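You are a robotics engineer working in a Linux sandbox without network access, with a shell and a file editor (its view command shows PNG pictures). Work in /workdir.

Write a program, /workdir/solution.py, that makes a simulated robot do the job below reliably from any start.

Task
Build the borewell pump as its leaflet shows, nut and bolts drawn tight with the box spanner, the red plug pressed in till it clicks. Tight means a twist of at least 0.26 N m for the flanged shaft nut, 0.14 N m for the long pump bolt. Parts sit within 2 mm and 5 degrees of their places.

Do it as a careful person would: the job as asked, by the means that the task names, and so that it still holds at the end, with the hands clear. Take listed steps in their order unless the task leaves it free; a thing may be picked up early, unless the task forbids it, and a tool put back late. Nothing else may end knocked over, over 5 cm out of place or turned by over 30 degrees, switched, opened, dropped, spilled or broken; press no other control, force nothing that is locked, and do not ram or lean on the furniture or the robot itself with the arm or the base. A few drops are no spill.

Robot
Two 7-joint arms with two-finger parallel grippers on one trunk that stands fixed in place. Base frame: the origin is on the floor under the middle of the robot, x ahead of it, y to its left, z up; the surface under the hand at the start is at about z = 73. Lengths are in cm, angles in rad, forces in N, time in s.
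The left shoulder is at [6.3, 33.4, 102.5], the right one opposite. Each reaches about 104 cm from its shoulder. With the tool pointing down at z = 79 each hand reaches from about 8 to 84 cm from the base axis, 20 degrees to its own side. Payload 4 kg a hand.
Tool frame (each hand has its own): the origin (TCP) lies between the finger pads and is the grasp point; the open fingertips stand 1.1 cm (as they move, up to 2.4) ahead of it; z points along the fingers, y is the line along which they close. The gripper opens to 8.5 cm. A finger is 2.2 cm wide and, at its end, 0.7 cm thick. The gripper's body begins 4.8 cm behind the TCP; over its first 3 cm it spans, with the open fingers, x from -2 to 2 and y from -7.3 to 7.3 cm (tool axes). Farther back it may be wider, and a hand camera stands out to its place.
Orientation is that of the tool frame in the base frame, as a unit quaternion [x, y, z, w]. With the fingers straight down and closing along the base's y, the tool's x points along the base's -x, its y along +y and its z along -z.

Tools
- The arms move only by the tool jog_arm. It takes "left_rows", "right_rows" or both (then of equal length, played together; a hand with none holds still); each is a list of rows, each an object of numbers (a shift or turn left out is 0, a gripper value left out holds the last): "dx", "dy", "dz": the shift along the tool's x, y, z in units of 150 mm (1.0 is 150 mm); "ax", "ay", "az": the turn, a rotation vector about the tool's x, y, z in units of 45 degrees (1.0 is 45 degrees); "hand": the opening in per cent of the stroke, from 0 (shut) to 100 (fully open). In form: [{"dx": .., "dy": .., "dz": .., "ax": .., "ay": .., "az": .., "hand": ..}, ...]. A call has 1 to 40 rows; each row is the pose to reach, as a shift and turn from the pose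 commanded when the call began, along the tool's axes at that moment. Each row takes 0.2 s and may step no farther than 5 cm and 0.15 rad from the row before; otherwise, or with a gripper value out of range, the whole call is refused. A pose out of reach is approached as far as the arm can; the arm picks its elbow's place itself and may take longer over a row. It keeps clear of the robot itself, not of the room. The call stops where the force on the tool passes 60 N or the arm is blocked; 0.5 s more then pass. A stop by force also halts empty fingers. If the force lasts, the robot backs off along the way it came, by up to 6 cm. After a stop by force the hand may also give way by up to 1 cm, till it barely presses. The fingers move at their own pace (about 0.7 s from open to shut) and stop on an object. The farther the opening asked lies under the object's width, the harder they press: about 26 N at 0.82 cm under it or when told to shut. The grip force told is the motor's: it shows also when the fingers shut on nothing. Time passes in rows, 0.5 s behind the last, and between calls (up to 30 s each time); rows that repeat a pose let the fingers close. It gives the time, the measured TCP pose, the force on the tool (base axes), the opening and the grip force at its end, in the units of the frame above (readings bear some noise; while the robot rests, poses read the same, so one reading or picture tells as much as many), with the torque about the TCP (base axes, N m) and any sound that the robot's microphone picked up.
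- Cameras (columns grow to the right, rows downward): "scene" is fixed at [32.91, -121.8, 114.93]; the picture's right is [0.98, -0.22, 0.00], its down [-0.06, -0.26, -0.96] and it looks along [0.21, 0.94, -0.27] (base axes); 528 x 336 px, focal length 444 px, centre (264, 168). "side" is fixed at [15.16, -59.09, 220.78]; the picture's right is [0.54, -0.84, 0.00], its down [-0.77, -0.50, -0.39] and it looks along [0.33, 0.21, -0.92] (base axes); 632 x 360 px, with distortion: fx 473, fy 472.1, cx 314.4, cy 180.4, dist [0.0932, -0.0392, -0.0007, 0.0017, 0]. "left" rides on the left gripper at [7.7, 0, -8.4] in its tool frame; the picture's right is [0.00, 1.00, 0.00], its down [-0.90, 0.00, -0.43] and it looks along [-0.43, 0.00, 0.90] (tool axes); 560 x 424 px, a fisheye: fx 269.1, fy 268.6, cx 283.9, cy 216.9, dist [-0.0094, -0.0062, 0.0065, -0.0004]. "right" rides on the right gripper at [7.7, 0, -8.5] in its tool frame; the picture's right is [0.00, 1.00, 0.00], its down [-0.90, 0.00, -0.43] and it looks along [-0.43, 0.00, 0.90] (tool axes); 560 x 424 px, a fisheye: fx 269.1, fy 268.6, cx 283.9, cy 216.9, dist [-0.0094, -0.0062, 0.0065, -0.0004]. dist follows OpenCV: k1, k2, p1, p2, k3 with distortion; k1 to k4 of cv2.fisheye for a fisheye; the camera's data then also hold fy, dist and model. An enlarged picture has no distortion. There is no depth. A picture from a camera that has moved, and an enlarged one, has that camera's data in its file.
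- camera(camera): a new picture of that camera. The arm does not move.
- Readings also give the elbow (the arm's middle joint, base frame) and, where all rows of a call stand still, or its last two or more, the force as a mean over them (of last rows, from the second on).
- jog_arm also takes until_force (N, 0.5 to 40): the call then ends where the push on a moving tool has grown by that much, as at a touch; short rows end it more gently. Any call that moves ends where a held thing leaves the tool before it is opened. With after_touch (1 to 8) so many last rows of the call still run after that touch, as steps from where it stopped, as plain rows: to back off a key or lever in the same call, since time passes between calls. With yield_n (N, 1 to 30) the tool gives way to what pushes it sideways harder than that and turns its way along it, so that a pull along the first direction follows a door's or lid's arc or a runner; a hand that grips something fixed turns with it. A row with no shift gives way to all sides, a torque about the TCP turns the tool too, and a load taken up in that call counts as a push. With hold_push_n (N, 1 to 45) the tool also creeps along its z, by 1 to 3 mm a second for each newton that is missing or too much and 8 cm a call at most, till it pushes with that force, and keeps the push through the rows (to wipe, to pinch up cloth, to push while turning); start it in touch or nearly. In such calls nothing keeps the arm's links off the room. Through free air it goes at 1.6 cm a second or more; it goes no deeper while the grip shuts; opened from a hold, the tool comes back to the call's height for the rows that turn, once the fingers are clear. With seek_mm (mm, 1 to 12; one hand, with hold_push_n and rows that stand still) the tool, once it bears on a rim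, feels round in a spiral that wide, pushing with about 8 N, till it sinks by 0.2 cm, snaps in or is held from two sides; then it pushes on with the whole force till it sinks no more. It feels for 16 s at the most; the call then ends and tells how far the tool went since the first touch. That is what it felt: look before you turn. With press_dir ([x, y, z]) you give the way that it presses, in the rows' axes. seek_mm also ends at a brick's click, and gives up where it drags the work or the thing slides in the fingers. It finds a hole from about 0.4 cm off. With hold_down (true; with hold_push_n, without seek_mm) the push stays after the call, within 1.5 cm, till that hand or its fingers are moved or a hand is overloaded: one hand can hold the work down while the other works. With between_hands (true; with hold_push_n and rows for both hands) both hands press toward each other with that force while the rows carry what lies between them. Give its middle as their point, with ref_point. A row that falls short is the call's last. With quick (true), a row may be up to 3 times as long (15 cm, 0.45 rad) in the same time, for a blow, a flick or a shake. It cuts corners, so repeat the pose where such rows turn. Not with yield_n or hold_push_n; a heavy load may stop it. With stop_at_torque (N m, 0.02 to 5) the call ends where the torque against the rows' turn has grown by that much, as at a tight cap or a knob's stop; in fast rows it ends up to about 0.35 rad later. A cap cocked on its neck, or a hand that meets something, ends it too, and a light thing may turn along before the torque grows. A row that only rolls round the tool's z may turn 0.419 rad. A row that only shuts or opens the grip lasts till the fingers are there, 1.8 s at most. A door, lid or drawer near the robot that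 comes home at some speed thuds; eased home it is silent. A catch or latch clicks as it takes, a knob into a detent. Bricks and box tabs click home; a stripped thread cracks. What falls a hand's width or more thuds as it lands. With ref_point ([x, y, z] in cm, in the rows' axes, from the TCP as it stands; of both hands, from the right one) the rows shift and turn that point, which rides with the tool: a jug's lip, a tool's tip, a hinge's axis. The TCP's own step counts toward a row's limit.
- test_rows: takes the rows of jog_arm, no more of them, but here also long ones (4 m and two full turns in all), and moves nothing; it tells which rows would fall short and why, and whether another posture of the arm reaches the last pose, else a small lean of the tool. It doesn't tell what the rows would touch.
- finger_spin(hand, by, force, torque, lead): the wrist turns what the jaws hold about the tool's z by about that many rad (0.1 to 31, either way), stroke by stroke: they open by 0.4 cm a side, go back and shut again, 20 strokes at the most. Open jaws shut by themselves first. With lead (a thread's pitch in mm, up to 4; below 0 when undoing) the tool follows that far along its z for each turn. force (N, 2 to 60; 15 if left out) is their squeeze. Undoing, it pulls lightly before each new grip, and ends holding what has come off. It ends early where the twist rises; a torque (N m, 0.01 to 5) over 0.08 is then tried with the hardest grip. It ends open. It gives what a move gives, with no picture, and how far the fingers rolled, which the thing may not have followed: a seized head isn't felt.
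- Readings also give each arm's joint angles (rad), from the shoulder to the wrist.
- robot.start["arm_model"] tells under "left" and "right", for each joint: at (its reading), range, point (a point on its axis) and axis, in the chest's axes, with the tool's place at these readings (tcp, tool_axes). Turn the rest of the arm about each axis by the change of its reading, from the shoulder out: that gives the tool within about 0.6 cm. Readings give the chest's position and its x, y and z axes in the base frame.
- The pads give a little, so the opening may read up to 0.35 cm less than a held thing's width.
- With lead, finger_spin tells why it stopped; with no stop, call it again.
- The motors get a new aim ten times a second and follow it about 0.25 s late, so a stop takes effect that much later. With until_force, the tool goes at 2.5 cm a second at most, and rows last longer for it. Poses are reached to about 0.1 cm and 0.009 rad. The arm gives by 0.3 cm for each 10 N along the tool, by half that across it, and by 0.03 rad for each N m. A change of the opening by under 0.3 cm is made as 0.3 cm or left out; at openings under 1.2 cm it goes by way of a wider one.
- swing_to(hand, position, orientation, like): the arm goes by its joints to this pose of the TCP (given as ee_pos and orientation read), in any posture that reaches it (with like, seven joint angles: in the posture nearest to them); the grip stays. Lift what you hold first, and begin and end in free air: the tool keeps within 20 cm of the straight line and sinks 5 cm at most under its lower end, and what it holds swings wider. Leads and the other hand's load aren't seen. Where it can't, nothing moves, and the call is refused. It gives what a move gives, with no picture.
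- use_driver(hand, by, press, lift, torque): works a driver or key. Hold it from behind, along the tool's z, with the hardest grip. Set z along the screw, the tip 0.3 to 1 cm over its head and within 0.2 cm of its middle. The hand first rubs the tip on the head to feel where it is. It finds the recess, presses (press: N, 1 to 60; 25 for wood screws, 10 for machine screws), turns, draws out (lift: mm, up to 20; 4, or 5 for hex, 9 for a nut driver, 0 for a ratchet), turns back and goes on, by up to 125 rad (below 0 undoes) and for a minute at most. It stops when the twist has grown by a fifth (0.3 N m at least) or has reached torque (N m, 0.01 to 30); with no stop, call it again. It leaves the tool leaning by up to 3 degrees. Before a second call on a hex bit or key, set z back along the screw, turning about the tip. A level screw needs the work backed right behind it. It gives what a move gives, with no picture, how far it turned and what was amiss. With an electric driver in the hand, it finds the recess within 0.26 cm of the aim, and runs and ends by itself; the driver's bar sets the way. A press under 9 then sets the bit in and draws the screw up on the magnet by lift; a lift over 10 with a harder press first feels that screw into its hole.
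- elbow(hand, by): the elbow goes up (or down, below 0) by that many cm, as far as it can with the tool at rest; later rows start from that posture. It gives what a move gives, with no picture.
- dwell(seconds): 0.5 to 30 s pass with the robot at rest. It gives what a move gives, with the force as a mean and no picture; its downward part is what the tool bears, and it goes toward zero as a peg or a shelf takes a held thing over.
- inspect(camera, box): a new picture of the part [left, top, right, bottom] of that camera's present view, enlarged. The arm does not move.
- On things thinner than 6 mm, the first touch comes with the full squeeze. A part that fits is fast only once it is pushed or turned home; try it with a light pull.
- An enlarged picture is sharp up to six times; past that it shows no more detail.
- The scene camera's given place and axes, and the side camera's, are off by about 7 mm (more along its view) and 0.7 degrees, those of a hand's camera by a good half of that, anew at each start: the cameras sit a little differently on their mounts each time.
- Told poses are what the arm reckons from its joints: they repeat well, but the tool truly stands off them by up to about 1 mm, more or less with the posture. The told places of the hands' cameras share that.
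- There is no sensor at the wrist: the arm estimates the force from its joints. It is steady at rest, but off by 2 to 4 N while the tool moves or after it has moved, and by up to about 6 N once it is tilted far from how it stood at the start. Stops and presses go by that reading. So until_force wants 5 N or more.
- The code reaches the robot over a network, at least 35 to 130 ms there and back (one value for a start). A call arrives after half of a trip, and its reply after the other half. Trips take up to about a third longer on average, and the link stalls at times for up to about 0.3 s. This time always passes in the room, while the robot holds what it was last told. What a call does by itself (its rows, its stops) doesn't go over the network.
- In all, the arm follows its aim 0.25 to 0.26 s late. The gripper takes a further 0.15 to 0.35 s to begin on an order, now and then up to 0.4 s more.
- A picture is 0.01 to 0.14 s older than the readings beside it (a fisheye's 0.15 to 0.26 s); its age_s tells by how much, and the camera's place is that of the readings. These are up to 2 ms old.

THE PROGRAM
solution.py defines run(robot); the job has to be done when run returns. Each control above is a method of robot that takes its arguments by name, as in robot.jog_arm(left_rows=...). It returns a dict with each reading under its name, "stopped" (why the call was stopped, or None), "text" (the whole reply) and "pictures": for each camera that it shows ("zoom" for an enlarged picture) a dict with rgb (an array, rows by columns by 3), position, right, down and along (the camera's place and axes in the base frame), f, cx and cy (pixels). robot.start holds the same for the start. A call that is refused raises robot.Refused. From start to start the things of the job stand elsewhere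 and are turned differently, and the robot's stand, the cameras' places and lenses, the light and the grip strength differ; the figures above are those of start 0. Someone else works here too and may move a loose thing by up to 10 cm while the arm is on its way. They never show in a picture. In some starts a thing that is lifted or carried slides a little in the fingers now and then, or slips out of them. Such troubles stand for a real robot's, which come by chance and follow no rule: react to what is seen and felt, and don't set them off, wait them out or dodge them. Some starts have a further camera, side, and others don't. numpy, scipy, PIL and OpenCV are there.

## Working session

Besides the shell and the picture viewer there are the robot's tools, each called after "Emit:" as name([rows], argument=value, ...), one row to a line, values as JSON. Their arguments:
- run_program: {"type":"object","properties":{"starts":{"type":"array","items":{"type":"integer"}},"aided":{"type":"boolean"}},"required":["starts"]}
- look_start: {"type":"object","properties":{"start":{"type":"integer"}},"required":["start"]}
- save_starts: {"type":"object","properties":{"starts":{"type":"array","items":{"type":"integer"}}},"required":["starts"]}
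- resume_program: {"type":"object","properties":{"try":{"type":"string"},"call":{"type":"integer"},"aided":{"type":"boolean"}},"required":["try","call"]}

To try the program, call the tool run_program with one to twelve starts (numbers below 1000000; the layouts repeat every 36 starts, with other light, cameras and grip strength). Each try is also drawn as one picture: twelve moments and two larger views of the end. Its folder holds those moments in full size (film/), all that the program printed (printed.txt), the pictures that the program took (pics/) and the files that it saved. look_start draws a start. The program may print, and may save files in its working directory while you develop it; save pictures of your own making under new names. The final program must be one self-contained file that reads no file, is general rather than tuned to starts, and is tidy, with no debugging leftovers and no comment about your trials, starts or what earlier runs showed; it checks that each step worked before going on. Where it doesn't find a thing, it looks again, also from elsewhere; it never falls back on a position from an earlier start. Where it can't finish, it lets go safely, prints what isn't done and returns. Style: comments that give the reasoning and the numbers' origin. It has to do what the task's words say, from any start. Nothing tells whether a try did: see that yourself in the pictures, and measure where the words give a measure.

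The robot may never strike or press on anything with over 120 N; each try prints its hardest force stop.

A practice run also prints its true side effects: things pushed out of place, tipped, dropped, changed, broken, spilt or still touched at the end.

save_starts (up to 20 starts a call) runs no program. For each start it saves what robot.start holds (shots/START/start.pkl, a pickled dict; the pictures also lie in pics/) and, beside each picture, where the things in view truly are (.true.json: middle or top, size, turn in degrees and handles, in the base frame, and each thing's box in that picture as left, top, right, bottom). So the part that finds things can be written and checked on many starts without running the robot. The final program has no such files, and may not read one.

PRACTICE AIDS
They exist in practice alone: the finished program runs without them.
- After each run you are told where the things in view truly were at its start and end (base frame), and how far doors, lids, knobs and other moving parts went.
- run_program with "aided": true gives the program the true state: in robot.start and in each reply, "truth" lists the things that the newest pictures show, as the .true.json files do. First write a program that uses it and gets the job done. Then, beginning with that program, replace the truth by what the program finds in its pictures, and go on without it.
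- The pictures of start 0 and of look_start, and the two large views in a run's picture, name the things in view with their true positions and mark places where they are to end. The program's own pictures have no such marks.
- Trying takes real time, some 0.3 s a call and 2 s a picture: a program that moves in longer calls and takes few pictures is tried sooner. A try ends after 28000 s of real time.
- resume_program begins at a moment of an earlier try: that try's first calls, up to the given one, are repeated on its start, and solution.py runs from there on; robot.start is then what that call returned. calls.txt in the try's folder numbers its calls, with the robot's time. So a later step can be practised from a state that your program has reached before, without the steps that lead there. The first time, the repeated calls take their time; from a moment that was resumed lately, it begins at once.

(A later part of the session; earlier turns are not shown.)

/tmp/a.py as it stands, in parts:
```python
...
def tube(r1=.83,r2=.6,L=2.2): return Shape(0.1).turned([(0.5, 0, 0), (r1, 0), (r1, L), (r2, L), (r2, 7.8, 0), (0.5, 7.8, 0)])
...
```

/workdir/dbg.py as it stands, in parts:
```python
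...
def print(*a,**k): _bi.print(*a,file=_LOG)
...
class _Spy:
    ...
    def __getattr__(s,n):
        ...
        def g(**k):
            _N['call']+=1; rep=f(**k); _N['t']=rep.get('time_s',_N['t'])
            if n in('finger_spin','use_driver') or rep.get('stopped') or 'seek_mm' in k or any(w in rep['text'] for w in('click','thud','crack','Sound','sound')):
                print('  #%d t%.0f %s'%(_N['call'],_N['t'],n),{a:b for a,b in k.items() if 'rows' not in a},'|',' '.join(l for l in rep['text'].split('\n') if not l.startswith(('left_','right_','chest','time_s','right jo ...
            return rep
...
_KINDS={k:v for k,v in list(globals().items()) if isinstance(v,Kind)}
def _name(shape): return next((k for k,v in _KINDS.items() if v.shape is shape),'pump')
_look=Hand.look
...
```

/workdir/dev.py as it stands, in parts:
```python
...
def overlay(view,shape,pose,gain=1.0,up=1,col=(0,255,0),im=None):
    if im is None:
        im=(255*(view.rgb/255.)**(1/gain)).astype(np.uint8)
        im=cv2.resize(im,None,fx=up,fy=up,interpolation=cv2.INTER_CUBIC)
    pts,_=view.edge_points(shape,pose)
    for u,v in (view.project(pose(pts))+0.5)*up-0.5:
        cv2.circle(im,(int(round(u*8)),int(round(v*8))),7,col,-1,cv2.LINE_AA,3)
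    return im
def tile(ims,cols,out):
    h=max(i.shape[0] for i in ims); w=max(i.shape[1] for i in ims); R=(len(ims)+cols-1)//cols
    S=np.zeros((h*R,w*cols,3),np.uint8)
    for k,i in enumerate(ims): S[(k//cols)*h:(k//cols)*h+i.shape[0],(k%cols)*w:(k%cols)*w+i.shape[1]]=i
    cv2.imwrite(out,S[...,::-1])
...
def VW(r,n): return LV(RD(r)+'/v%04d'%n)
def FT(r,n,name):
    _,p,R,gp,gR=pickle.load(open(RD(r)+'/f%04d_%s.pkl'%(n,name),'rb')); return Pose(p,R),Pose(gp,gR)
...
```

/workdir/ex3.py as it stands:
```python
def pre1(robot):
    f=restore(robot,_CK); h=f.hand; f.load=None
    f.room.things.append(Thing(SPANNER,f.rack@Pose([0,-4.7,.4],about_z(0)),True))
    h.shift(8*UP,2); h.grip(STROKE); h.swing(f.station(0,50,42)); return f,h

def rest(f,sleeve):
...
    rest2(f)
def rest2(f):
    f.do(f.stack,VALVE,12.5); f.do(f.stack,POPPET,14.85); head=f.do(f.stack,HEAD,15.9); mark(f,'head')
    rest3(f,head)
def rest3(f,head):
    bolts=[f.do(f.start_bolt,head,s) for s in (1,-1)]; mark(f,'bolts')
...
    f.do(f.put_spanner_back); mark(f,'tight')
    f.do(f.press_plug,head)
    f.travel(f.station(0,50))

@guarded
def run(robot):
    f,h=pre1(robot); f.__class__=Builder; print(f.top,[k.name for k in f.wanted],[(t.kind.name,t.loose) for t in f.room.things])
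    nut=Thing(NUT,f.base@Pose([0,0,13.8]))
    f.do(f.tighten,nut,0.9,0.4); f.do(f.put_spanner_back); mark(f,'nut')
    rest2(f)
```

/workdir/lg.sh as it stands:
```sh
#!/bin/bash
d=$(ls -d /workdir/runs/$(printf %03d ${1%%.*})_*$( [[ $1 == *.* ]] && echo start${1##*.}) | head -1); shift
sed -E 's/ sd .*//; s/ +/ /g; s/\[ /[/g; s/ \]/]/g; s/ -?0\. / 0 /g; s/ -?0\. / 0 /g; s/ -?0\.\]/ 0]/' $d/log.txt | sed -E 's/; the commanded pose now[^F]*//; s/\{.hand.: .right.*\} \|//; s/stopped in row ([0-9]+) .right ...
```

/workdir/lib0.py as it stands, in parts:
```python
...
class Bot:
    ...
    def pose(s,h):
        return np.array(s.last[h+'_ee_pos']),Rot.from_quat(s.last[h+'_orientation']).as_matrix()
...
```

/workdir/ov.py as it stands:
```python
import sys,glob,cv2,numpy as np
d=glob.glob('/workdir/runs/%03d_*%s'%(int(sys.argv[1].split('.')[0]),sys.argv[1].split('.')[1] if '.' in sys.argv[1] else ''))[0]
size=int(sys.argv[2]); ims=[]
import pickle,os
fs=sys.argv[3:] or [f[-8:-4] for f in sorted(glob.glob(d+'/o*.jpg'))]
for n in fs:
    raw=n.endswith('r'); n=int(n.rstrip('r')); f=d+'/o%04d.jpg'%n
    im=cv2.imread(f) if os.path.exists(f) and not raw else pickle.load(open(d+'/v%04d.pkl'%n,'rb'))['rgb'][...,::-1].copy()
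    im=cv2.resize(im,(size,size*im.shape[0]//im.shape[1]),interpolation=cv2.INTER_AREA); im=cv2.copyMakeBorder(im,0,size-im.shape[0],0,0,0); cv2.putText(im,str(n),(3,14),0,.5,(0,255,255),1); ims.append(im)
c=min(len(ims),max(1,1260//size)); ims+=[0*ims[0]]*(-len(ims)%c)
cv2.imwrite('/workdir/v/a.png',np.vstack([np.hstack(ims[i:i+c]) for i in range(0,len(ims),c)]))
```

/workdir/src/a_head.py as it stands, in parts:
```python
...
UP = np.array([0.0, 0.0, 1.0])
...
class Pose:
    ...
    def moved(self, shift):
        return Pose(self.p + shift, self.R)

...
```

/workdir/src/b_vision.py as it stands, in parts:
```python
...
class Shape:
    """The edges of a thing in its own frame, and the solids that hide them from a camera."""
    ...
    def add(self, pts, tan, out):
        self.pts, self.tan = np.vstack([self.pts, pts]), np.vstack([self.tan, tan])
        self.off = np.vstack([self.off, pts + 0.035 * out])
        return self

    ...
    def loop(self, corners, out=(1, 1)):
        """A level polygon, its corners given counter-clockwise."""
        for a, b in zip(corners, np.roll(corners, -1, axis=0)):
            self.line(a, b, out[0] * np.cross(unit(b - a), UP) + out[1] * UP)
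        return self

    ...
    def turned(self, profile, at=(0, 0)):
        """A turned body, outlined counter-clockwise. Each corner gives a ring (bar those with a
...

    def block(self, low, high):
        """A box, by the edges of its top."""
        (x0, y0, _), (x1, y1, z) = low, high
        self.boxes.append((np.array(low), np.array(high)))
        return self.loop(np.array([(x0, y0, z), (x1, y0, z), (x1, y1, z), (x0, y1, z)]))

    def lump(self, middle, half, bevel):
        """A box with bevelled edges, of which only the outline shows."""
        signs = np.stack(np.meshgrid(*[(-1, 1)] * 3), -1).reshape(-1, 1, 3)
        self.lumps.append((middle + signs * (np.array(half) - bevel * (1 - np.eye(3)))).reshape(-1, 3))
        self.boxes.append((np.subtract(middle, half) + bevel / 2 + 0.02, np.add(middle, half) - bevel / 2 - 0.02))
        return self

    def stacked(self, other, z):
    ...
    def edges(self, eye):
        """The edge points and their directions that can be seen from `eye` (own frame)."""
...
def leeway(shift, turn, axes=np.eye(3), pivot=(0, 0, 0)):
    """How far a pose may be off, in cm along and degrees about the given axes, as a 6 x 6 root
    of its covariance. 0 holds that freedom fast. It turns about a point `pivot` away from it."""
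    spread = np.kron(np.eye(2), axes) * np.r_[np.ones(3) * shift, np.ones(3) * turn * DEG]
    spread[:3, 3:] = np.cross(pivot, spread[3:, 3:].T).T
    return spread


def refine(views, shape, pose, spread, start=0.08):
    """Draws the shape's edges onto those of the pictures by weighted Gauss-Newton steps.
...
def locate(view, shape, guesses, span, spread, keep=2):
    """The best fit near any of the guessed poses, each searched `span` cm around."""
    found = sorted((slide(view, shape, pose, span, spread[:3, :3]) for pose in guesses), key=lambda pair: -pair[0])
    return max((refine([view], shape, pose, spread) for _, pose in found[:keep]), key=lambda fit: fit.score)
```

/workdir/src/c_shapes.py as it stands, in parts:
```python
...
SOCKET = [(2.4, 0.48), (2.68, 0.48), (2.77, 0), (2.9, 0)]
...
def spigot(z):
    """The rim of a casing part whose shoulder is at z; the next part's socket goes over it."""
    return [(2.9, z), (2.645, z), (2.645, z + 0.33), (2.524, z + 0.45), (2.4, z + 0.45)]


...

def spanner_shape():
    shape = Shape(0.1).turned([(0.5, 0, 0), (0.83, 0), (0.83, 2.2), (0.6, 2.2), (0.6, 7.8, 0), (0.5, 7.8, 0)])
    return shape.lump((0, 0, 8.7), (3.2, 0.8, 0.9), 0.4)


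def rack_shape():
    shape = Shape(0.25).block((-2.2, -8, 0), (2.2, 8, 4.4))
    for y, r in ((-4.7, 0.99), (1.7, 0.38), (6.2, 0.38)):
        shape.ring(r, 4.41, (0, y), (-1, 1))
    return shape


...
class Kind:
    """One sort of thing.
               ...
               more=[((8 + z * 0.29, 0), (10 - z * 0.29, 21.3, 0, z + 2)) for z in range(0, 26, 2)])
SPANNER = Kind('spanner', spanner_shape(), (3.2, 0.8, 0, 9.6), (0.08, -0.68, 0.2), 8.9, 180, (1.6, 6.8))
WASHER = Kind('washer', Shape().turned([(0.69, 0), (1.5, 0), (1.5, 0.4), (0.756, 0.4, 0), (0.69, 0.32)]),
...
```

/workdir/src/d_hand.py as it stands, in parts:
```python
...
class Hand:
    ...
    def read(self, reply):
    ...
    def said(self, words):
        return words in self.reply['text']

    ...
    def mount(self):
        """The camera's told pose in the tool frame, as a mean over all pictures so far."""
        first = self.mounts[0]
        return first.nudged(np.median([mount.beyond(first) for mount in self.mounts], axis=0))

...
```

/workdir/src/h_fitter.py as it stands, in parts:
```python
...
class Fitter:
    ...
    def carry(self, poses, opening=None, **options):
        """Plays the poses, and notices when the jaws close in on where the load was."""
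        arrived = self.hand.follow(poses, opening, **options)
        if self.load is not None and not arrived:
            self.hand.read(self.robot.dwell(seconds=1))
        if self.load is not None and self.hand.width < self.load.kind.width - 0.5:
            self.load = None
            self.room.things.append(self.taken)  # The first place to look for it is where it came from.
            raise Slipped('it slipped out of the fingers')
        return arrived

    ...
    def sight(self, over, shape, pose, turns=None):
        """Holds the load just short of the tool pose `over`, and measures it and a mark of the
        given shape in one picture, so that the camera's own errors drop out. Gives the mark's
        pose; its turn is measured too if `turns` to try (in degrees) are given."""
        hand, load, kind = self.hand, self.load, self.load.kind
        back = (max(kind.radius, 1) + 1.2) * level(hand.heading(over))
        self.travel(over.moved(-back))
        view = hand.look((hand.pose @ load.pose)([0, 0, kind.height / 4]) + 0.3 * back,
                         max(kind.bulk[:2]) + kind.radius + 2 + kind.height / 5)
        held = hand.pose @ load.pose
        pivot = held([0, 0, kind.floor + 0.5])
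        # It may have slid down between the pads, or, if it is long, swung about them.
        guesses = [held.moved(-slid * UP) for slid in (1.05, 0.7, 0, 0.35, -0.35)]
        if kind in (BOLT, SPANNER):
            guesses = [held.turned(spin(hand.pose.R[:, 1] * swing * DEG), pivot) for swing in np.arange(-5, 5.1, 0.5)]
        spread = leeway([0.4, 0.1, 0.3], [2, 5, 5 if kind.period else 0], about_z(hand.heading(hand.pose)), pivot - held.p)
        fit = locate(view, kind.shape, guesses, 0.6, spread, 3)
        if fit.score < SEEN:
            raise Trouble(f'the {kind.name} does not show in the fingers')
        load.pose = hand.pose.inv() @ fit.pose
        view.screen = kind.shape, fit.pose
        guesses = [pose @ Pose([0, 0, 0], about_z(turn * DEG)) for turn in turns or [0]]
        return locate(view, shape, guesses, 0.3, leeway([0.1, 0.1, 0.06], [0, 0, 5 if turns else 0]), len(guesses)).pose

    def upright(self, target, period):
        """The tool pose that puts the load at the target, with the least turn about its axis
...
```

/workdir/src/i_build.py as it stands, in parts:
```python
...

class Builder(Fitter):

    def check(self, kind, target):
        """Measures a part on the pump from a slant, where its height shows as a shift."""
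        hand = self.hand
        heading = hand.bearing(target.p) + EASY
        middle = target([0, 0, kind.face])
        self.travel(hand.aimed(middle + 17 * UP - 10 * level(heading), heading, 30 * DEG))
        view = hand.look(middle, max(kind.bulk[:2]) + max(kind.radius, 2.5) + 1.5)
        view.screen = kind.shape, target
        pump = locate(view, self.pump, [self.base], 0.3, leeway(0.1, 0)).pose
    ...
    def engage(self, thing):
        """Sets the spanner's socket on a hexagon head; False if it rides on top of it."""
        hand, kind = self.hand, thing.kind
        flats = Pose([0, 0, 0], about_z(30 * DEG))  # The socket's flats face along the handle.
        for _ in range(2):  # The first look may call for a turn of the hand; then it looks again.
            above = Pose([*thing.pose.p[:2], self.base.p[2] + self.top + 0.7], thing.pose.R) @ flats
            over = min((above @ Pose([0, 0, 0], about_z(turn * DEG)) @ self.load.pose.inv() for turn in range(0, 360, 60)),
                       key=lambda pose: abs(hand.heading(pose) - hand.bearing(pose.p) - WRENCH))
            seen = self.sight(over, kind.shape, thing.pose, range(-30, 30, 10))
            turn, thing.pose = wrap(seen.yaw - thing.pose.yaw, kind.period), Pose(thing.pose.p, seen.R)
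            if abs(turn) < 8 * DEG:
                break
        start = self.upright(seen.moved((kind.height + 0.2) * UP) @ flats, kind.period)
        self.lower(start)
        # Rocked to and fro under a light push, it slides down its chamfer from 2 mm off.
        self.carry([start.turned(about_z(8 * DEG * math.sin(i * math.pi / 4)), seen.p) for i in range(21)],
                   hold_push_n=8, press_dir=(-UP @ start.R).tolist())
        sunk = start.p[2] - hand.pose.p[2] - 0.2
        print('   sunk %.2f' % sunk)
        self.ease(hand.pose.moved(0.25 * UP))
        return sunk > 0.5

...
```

```bash
cd /workdir && python3 - <<'E'
s=open('src/c_shapes.py').read()
a=s.index("def spanner_shape"); b=s.index("def rack_shape")
s=s[:a]+'''def tube_shape():
    """The spanner's tube. Its rounded handle has no sharp edges, and counts here only as a screen."""
    shape = Shape(0.1).turned([(0.5, 0, 0), (0.835, 0), (0.835, 2.2), (0.59, 2.2), (0.59, 7.8, 0), (0.5, 7.8, 0)])
    shape.boxes.append((np.array([-2.98, -0.58, 8.02]), np.array([2.98, 0.58, 9.38])))
    return shape


'''+s[b:]
s=s.replace("SPANNER = Kind('spanner', spanner_shape(), (3.2,","TUBE = tube_shape()\nSPANNER = Kind('spanner', tube_shape().lump((0, 0, 8.7), (3.2, 0.8, 0.9), 0.4),\n               (3.2,")
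s=s.replace("np.array([-2.98, -0.58, 8.02]), np.array([2.98, 0.58, 9.38])","np.array([-3.3, -0.9, 7.7]), np.array([3.3, 0.9, 9.6])")
s=s.replace('''    """The spanner's tube. Its rounded handle has no sharp edges, and counts here only as a screen."""
    shape = Shape(0.1).turned([(0.5, 0, 0), (0.835, 0), (0.835, 2.2), (0.59, 2.2), (0.59, 7.8, 0), (0.5, 7.8, 0)])
    shape.boxes.append((np.array([-3.3, -0.9, 7.7]), np.array([3.3, 0.9, 9.6])))
    return shape
''','''    return Shape(0.1).turned([(0.5, 0, 0), (0.835, 0), (0.835, 2.2), (0.59, 2.2), (0.59, 7.8, 0), (0.5, 7.8, 0)])
''')
s=s.replace("TUBE = tube_shape()\n","""# In the hand the spanner is measured by its tube alone: its rounded handle would spoil the fit.
TUBE = tube_shape().screen((-3.3, -0.9, 7.7), (3.3, 0.9, 9.6))
""")
open('src/c_shapes.py','w').write(s)
s=open('src/b_vision.py').read()
s=s.replace('''    def block(self, low, high):
        """A box, by the edges of its top."""
        (x0, y0, _), (x1, y1, z) = low, high
        self.boxes.append((np.array(low), np.array(high)))
        return self.loop(''','''    def screen(self, low, high):
        """A box that only hides edges."""
        self.boxes.append((np.array(low), np.array(high)))
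        return self

    def block(self, low, high):
        """A box, by the edges of its top."""
        (x0, y0, _), (x1, y1, z) = low, high
        return self.screen(low, high).loop(''')
s=s.replace('''        self.boxes.append((np.subtract(middle, half) + bevel / 2 + 0.02, np.add(middle, half) - bevel / 2 - 0.02))
        return self
''','''        return self.screen(np.subtract(middle, half) + bevel / 2 + 0.02, np.add(middle, half) - bevel / 2 - 0.02)
''')
open('src/b_vision.py','w').write(s)
s=open('src/h_fitter.py').read()
s=s.replace("fit = locate(view, kind.shape, guesses, 0.6, spread, 3)","fit = locate(view, TUBE if kind is SPANNER else kind.shape, guesses, 0.6, spread, 3)")
s=s.replace('''        if self.load is not None and not arrived:
            self.hand.read(self.robot.dwell(seconds=1))
        if self.load is not None and self.hand.width < self.load.kind.width - 0.5:
''','''        if self.load is not None and (self.hand.said('left the tool') or self.hand.width < self.load.kind.width - 0.5):
''')
open('src/h_fitter.py','w').write(s)
s=open('src/i_build.py').read()
s=s.replace('''        start = self.upright(seen.moved((kind.height + 0.2) * UP) @ flats, kind.period)
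''','''        # The tip's place is least sure along the line of sight; earlier touches tell how far it is off.
        ray = hand.pose.R @ (self.load.pose.p - hand.mount.p)
        seen = seen.moved(-self.tip_error * ray / ray[2])
        start = self.upright(seen.moved((kind.height + 0.2) * UP) @ flats, kind.period)
''')
s=s.replace('''        print('   sunk %.2f' % sunk)
''','''        print('   sunk %.2f' % sunk)
        self.tip_error = np.clip(self.tip_error + 0.8 * (sunk - (0.88 if sunk > 0.5 else 0.12)), -0.4, 0.4)
''').replace("hold_push_n=8","hold_push_n=7").replace("class Builder(Fitter):\n","class Builder(Fitter):\n    tip_error = 0.0\n")
open('src/i_build.py','w').write(s)
d=open('dbg.py').read()
d=d.replace("if v.shape is shape),'pump')","if v.shape is shape),'SPANNER' if shape is TUBE else 'pump')").replace("or rep.get('stopped') or","or rep.get('stopped') or 'stopped in row' in rep['text'] or")
open('dbg.py','w').write(d)
E
./rs.sh 19 243 ex3.py
```

```text
1413 solution.py
runs/019_start7
```

Emit:
resume_program(try="019_start7", call=243)

```text
start 7: the program ran to its end; ended at 870 s after 69 calls; force stops 0; side effects: bw poppet is still touched; picture: runs/034_start7/film.png
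truly, at the start (base frame, cm): fibre thrust washer middle [63.7, -3.8, 74.7], turned -90.0 degrees; black stage impeller middle [64.7, 12.1, 74.0], turned 105.0 degrees; cream diffuser bowl middle [60.8, -40.7, 74.2], turned -102.0 degrees; black stage impeller middle [66.9, -17.1, 74.0], turned 158.0 degrees; cream diffuser bowl middle [70.9, -27.1, 74.2], turned 176.0 degrees; black stage impeller middle [51.8, -38.5, 74.0], turned 42.0 degrees; cream diffuser bowl middle [69.4, -40.6, 74.2], turned -176.0 degrees; black stage impeller middle [41.2, -29.0, 74.0], turned -38.0 degrees; cream diffuser bowl middle [51.0, -62.2, 74.2], turned 0.0 degrees; bronze shaft sleeve middle [46.5, -4.6, 73.6], turned 11.0 degrees; grey valve body middle [73.4, -61.7, 74.9], turned -15.0 degrees; blue valve poppet middle [41.8, 3.2, 74.3], turned 63.0 degrees; brass discharge head middle [49.5, -49.7, 75.1], turned -76.0 degrees; flanged shaft nut middle [63.6, -8.4, 74.7], turned -95.0 degrees; long pump bolt middle [71.8, 4.5, 81.7], turned -90.0 degrees; long pump bolt middle [72.2, 0.4, 81.7], turned -90.0 degrees
truly, at the end (base frame, cm): black stage impeller middle [57.5, -25.0, 84.6], turned 143.0 degrees; cream diffuser bowl middle [57.6, -25.0, 80.8], turned -87.0 degrees; cream diffuser bowl middle [57.5, -25.0, 84.8], turned -179.0 degrees; cream diffuser bowl middle [57.5, -25.0, 82.8], turned -162.0 degrees; cream diffuser bowl middle [57.6, -25.0, 78.8], turned 41.0 degrees; bronze shaft sleeve middle [57.5, -25.0, 86.2], turned -22.0 degrees; grey valve body middle [57.5, -25.0, 87.5], turned 15.0 degrees; blue valve poppet middle [57.5, -25.0, 89.6], turned 32.0 degrees; brass discharge head middle [49.5, -49.7, 75.1], turned -76.0 degrees; flanged shaft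 nut middle [57.5, -25.0, 87.3], turned -15.0 degrees; long pump bolt middle [71.8, 4.5, 81.7], turned -90.0 degrees; long pump bolt middle [72.2, 0.4, 81.7], turned -90.0 degrees; red dust plug middle [36.7, -45.8, 73.9], turned 15.0 degrees; yellow box spanner middle [72.1, -6.1, 78.2], turned 0.0 degrees; borewell pump leaflet middle [88.0, -21.9, 86.3], turned -89.0 degrees
EXC Trouble('the poppet does not go down')
```

```bash
cd /workdir && W=220 ./lg.sh 34 . 200
```

```text
resumed, off by [22.375 -2.335 -3.822 0.023 0.024 -1.206]
14.8 ['valve body', 'head', 'poppet', 'plug', 'nut'] [('base', False), ('leaflet', False), ('rack', False), ('tray', False), ('bolt', True), ('bolt', True), ('valve body', True), ('head', True), ('poppet', True), ('plug'
 #250 examine SPANNER 0.67 d [-0. 0.08 -0.12 0 0 0.05]
 #256 sight SPANNER 0.81 d [0.08 -0.05 -0.02 -0.16 -0.31 0.01]
 #256 sight NUT 0.67 d [-0.03 0 -0.02 0 0 0.24]
 sunk 0.89
 #261 t756 jog_arm {'stop_at_torque': 0.9} | STOP r14 the torque grew by the amount asked; the commanded pose is now the measured one F [-2.3, -0.3, -1.7] T [0.09, -0.49, 0.55] w 1.65
 reached 52.0 twist 0.47 True
 #263 t759 jog_arm {'stop_at_torque': 0.9} | STOP r5 the torque grew by the amount asked; the commanded pose is now the measured one F [-4.3, -3.1, -4.1] T [0.15, -0.75, 0.92] w 1.73
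 reached 56.0 twist 0.83 True
 #268 sight SPANNER 0.79 d [0.06 -0.15 0.08 -1.01 -0.16 -0.05]
 #268 sight RACK 0.70 d [-0.01 -0.03 0.04 0 0 0]
 short 0.01
== nut at call 271 t 774
 #274 examine VALVE 0.49 d [-0.05 0.12 -0.08 0 0 0]
 #280 sight VALVE 0.48 d [0.01 0.05 -0.06 0.55 -0.22 0]
 #280 sight pump 0.45 d [0.05 -0.01 0.05 0 0 0]
 short -0.02 [-0.9 -0.4 -6.3]
 #286 check pump 0.55 d [0.04 -0.06 0.06 0 0 0]
 #286 check VALVE 0.47 d [0.01 0.01 -0.08 -0.05 0.07 0]
 #289 examine POPPET 0.62 d [-0.07 -0.09 -0.03 0 0 0]
 #295 sight POPPET 0.68 d [0. 0.06 -0.04 0.65 -0.04 0]
 #295 sight pump 0.39 d [0.05 -0.06 -0.01 0 0 0]
 short 0.24 [-1.5 -2. 2.8]
 #300 sight POPPET 0.66 d [0.01 0 0.02 0.13 -0.2 0]
 #300 sight pump 0.40 d [0.03 -0.07 0 0 0 0]
 short 0.24 [-0.5 -1.1 2.9]
 #305 sight POPPET 0.67 d [0. 0 0 0.12 -0.09 0]
 #305 sight pump 0.41 d [0.03 -0.05 0 0 0 0]
 short 0.26 [-0.2 -2.7 4.3]
 #310 sight POPPET 0.67 d [-0. 0 0 -0.06 -0.02 0]
 #310 sight pump 0.40 d [0.04 -0.04 0 0 0 0]
 short 0.25 [-3.6 -2.4 5.4]
Traceback (most recent call last):
 File "solution.py", line 1385, in run
 try: fn(_Spy(robot))
 ~~^^^^^^^^^^^^^
 File "solution.py", line 1413, in run
 rest2(f)
 ~~~~~^^^
 File "solution.py", line 1399, in rest2
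 f.do(f.stack,VALVE,12.5); f.do(f.stack,POPPET,14.85); head=f.do(f.stack,HEAD,15.9); mark(f,'head')
 ~~~~^^^^^^^^^^^^^^^^^^^^^^
 File "solution.py", line 1238, in do
 return step(*args)
 File "solution.py", line 1194, in stack
 raise Trouble(f'the {kind.name} does not go down')
<run_path>.Trouble: the poppet does not go down
```

```bash
cd /workdir && python3 ov.py 34 420 274 286 295 274r 286r 295r
```

```text
(no output)
```

View /workdir/v/a.png

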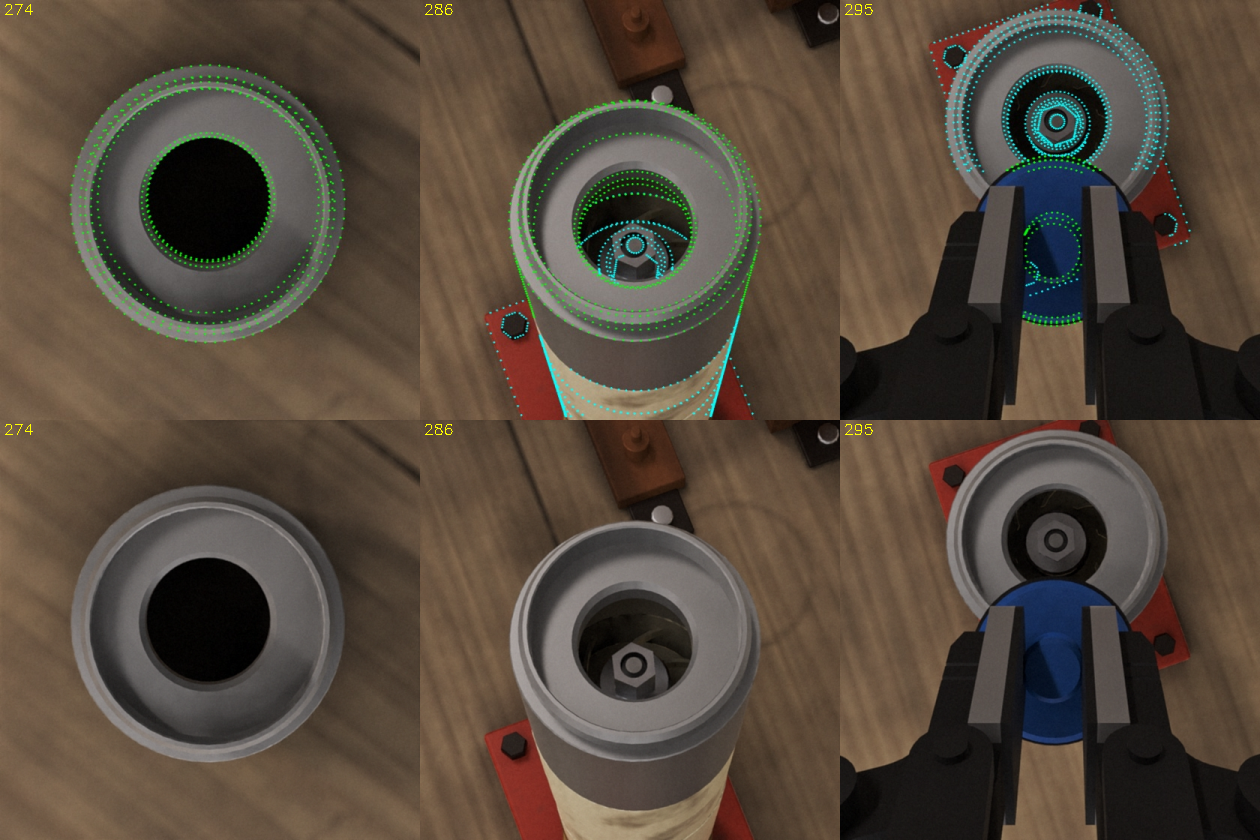

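```bash
cd /workdir && cat > /tmp/a.py <<'E'
from dev import *
def build(D): return Shape().turned(SOCKET+[(2.9,D['sh']),(D['ro'],D['sh']),(D['ro'],D['top']-.12),(D['ro']-.12,D['top']),(D['ri'],D['top']),(D['ri'],D['f']),(D['rc'],D['f']),(D['r'],D['f']-D['c']),(D['r'],D['f']-D['t']),(2.4,D['f']-D['t'],0)])
D=dict(sh=3.4,ro=2.645,top=3.85,ri=2.4,f=3.35,rc=1.44,r=1.33,c=.12,t=.4)
vs=[VW(34,n) for n in (274,286,295)]
P=[FT(34,274,'VALVE')[0],FT(34,286,'VALVE')[0],FT(34,286,'VALVE')[0]]
def sc(D):
    s=build(D); return np.array([refine([v],s,p,leeway(.1,1)).score for v,p in zip(vs[:2],P)])
best=sc(D).sum()
for it in range(2):
  for k in D:
    for d in (-.1,-.05,-.02,.02,.05,.1):
        E=dict(D); E[k]=round(D[k]+d,3); b=sc(E).sum()
        if b>best+.003: best,D=b,E
  print(D,sc(D))
s=build(D)
tile([overlay(v,s,refine([v],s,p,leeway(.1,1)).pose) for v,p in zip(vs[:2],P)],2,'v/a.png')
E
python3 -c "exec(open('/tmp/a.py').read())"
```

```text
{'sh': 3.37, 'ro': 2.645, 'top': 3.85, 'ri': 2.53, 'f': 3.35, 'rc': 1.32, 'r': 1.33, 'c': 0.14, 't': 0.45} [0.622 0.592]
{'sh': 3.37, 'ro': 2.645, 'top': 3.85, 'ri': 2.53, 'f': 3.35, 'rc': 1.32, 'r': 1.33, 'c': 0.14, 't': 0.47} [0.619 0.604]
```

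View /workdir/v/a.png

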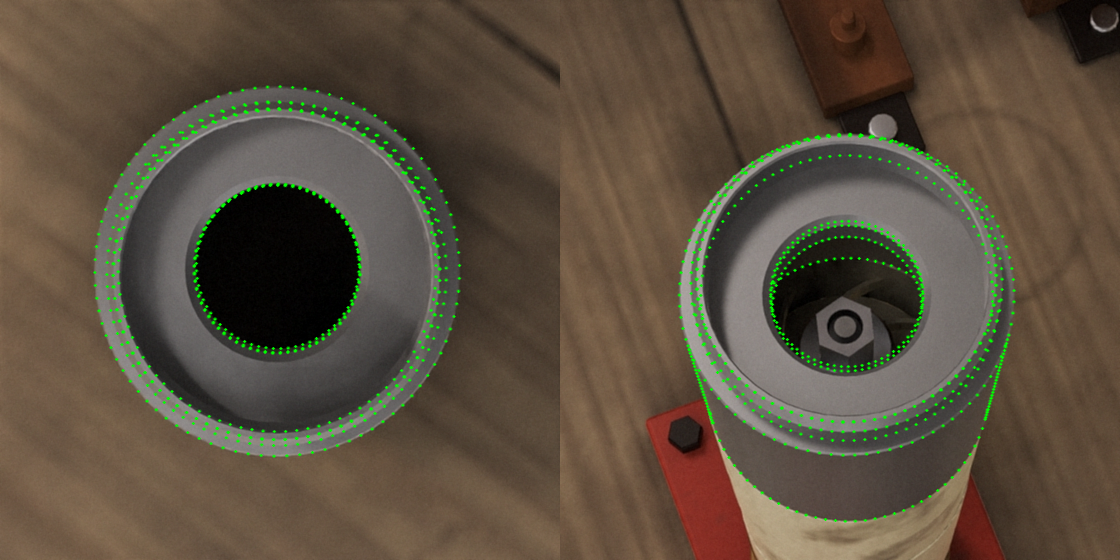

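```bash
cd /workdir && cat > /tmp/a.py <<'E'
from dev import *
vs=[VW(34,n) for n in (274,286)]
P=[FT(34,274,'VALVE')[0],FT(34,286,'VALVE')[0]]
R=[]
for f in (3.3,3.35,3.4):
 for rc in (1.44,1.48,1.52):
  for r in (1.31,1.33,1.35):
   for t in (.4,.5):
    s=Shape().turned(SOCKET+spigot(3.4)+[(2.4,f,0),(rc,f),(r,f-(rc-r)),(r,f-t),(2.4,f-t,0)])
    R.append((sum(refine([v],s,p,leeway(.1,1)).score for v,p in zip(vs,P)),f,rc,r,t,s))
R.sort(key=lambda x:-x[0])
for x in R[:6]: print(np.round(x[:5],3))
s=R[0][5]
tile([overlay(v,s,refine([v],s,p,leeway(.1,1)).pose) for v,p in zip(vs[:2],P)],2,'v/a.png')
E
python3 -c "exec(open('/tmp/a.py').read())"
```

```text
[1.271 3.3   1.48  1.35  0.5  ]
[1.229 3.3   1.48  1.35  0.4  ]
[1.212 3.35  1.48  1.35  0.5  ]
[1.184 3.3   1.48  1.33  0.4  ]
[1.156 3.35  1.48  1.33  0.4  ]
[1.155 3.35  1.48  1.33  0.5  ]
```

```bash
cd /workdir && ls && wc -l src/*.py && cat mk.sh rs.sh lg.sh && cat ex3.py && cat ex4.py && cat pre1.py && cat dbg.py
```

```text
arm.py
dbg.py
dev.py
ex1.py
ex2.py
ex3.py
ex4.py
fix3.npy
lg.sh
lib0.py
m1.py
m2.py
mk.sh
ov.py
pics
pre1.py
rect.py
rs.sh
runs
sheet.py
shots
solution.py
src
src_old
src_old2
start0
t1.py
t2.py
t3.py
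t4.py
v
  103 src/a_head.py
  315 src/b_vision.py
  133 src/c_shapes.py
  132 src/d_hand.py
   36 src/e_calib.py
   93 src/f_survey.py
   50 src/g_room.py
  280 src/h_fitter.py
  181 src/i_build.py
 1323 total
#!/bin/bash
cd /workdir; cat src/*.py "$@" > solution.py; python3 -c "import ast;ast.parse(open('solution.py').read())" && wc -l solution.py
#!/bin/bash
# rs.sh RUN CALL extra.py : builds a solution that resumes from that checkpoint
cd /workdir; d=$(ls -d runs/$(printf %03d ${1%%.*})_*$( [[ $1 == *.* ]] && echo start${1##*.}) | head -1)
echo "_CK='$(cat $d/ck$2.txt)'" > /tmp/ck.py; ./mk.sh dbg.py /tmp/ck.py $3; echo $d
#!/bin/bash
d=$(ls -d /workdir/runs/$(printf %03d ${1%%.*})_*$( [[ $1 == *.* ]] && echo start${1##*.}) | head -1); shift
sed -E 's/ sd .*//; s/ +/ /g; s/\[ /[/g; s/ \]/]/g; s/ -?0\. / 0 /g; s/ -?0\. / 0 /g; s/ -?0\.\]/ 0]/' $d/log.txt | sed -E 's/; the commanded pose now[^F]*//; s/\{.hand.: .right.*\} \|//; s/stopped in row ([0-9]+) .right hand.:/STOP r\1/; s/the force on the tool changed by as much as was asked/force /; s/, .press_dir.[^}]*//' | cut -c1-${W:-330} | grep -E "${1:-.}" | tail -${2:-60}
def pre1(robot):
    f=restore(robot,_CK); h=f.hand; f.load=None
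    f.room.things.append(Thing(SPANNER,f.rack@Pose([0,-4.7,.4],about_z(0)),True))
    h.shift(8*UP,2); h.grip(STROKE); h.swing(f.station(0,50,42)); return f,h

def rest(f,sleeve):
    nut=f.do(f.start_nut,sleeve); f.do(f.tighten,nut,0.9,0.4); f.do(f.put_spanner_back); mark(f,'nut')
    rest2(f)
def rest2(f):
    f.do(f.stack,VALVE,12.5); f.do(f.stack,POPPET,14.85); head=f.do(f.stack,HEAD,15.9); mark(f,'head')
    rest3(f,head)
def rest3(f,head):
    bolts=[f.do(f.start_bolt,head,s) for s in (1,-1)]; mark(f,'bolts')
    for b in bolts: f.do(f.tighten,b,0.55,0.25)
    f.do(f.put_spanner_back); mark(f,'tight')
    f.do(f.press_plug,head)
    f.travel(f.station(0,50))

@guarded
def run(robot):
    f,h=pre1(robot); f.__class__=Builder; print(f.top,[k.name for k in f.wanted],[(t.kind.name,t.loose) for t in f.room.things])
    nut=Thing(NUT,f.base@Pose([0,0,13.8]))
    f.do(f.tighten,nut,0.9,0.4); f.do(f.put_spanner_back); mark(f,'nut')
    rest2(f)

def rest(f,sleeve):
    nut=f.do(f.start_nut,sleeve); f.do(f.tighten,nut,0.9,0.4); f.do(f.put_spanner_back); mark(f,'nut')
    rest2(f)
def rest2(f):
    f.do(f.stack,VALVE,12.5); f.do(f.stack,POPPET,14.85); head=f.do(f.stack,HEAD,15.9); mark(f,'head')
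    rest3(f,head)
def rest3(f,head):
    bolts=[f.do(f.start_bolt,head,s) for s in (1,-1)]; mark(f,'bolts')
    for b in bolts: f.do(f.tighten,b,0.55,0.25)
    f.do(f.put_spanner_back); mark(f,'tight')
    f.do(f.press_plug,head)
    f.travel(f.station(0,50))
@guarded
def run(robot):
    f=Builder(robot); f.set_up(); mark(f,'set up')
    f.do(f.stack,WASHER,4.2,1.4)
    for i in range(4):
        f.do(f.stack,IMPELLER,4.6+2*i,0.35); f.do(f.stack,BOWL,4.5+2*i)
    sleeve=f.do(f.stack,SLEEVE,12.6,0.3); mark(f,'sleeve')
    rest(f,sleeve)
def pre1(robot):
    f=restore(robot,_CK); h=f.hand; f.load=None
    f.room.things.append(Thing(SPANNER,f.rack@Pose([0,-4.7,.4],about_z(0)),True))
    h.shift(8*UP,2); h.grip(STROKE); h.swing(f.station(0,50,42)); return f,h


# ======================= development only
import pickle as _pk, time as _time, io as _io, base64 as _b64, zlib as _zl, sys as _sys, traceback as _tb
np.set_printoptions(precision=3, suppress=True, linewidth=200, legacy='1.25')
import builtins as _bi
_LOG=open('log.txt','w',buffering=1)
say=_bi.print
def print(*a,**k): _bi.print(*a,file=_LOG)
_N={'call':0,'pic':0,'t':0}
def dump(view,name):
    d={k:v for k,v in view.__dict__.items() if k not in('soft','fields','screen')}
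    for k in ('told','cam','tool'): d[k]=None if d[k] is None else (d[k].p,d[k].R)
    _pk.dump(d,open(name+'.pkl','wb'))
class _Spy:
    def __init__(s,r): s._r=r; s.start=r.start; s.Refused=r.Refused
    def __getattr__(s,n):
        f=getattr(s._r,n)
        def g(**k):
            _N['call']+=1; rep=f(**k); _N['t']=rep.get('time_s',_N['t'])
            if n in('finger_spin','use_driver') or rep.get('stopped') or 'stopped in row' in rep['text'] or 'seek_mm' in k or any(w in rep['text'] for w in('click','thud','crack','Sound','sound')):
                print('  #%d t%.0f %s'%(_N['call'],_N['t'],n),{a:b for a,b in k.items() if 'rows' not in a},'|',' '.join(l for l in rep['text'].split('\n') if not l.startswith(('left_','right_','chest','time_s','right joints','left joints'))),'F',rep.get('right_force'),'T',rep.get('right_wrist_torque'),'w',rep.get('right_gripper_width'))
            return rep
        return g
_KINDS={k:v for k,v in list(globals().items()) if isinstance(v,Kind)}
def _name(shape): return next((k for k,v in _KINDS.items() if v.shape is shape),'SPANNER' if shape is TUBE else 'pump')
_look=Hand.look
def _look2(s,*a,**k):
    v=_look(s,*a,**k); v.n=_N['call']; dump(v,'v%04d'%v.n); return v
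Hand.look=_look2
_locate=locate
def locate(view,shape,guesses,*a,**k):
    f=_locate(view,shape,guesses,*a,**k); g=guesses[len(guesses)//2]; who=_sys._getframe(1).f_code.co_name
    if who!='calibrate':
        d=f.pose.beyond(g)/np.repeat([1,DEG],3)
        print('  #%d %s %s %.2f'%(view.n,who,_name(shape),f.score),'d',d.round(2),'sd',None if f.cov is None else (np.sqrt(np.diag(f.cov))/np.repeat([1,DEG],3)).round(2))
        _pk.dump((_name(shape),f.pose.p,f.pose.R,g.p,g.R),open('f%04d_%s.pkl'%(view.n,_name(shape)),'wb'))
        if not hasattr(view,'im'): view.im=view.rgb.copy()
        for u,v in view.project(f.pose(view.edge_points(shape,f.pose)[0])):
            cv2.circle(view.im,(int(u*8),int(v*8)),6,(0,255,0) if _name(shape)!='pump' else (0,255,255),-1,cv2.LINE_AA,3)
        cv2.imwrite('o%04d.jpg'%view.n,view.im[...,::-1])
    return f
_CL={k:v for k,v in list(globals().items()) if isinstance(v,type) and k in('Pose','Thing','Shape','Room','Hand','View','Fitter','Builder')}
def _enc(x):
    if isinstance(x,Kind): return ('K',next(k for k,v in _KINDS.items() if v is x))
    if type(x).__name__ in _CL: return ('O',type(x).__name__,{k:_enc(v) for k,v in x.__dict__.items() if k not in('robot','reply','rgb','soft','fields')})
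    if isinstance(x,list): return [_enc(v) for v in x]
    return ('V',x)
def _dec(x):
    if isinstance(x,list): return [_dec(v) for v in x]
    if x[0]=='K': return _KINDS[x[1]]
    if x[0]=='V': return x[1]
    c=_CL.get('Builder' if x[1]=='Fitter' and 'Builder' in _CL else x[1]); o=c.__new__(c); o.__dict__.update({k:_dec(v) for k,v in x[2].items()}); return o
def mark(f,name):
    print('== %s at call %d t %.0f'%(name,_N['call'],_N['t']))
    open('ck%d.txt'%_N['call'],'w').write(_b64.b64encode(_zl.compress(_pk.dumps((_N['call'],_enc(f))))).decode())
def restore(robot,text,call=None):
    _N['call'],e=_pk.loads(_zl.decompress(_b64.b64decode(text))); _N['call']=call or _N['call']; f=_dec(e); f.robot=f.hand.robot=robot; f.pump.__dict__.setdefault('lumps',[])
    old=f.hand.pose; f.hand.read(robot.dwell(seconds=0.5)); f.hand.pose=f.hand.measured; print('resumed, off by',f.hand.pose.beyond(old)); return f
def guarded(fn):
    def run(robot):
        try: fn(_Spy(robot))
        except Exception as e:
            print(_tb.format_exc()); say('EXC',repr(e)[:200])
    return run
```

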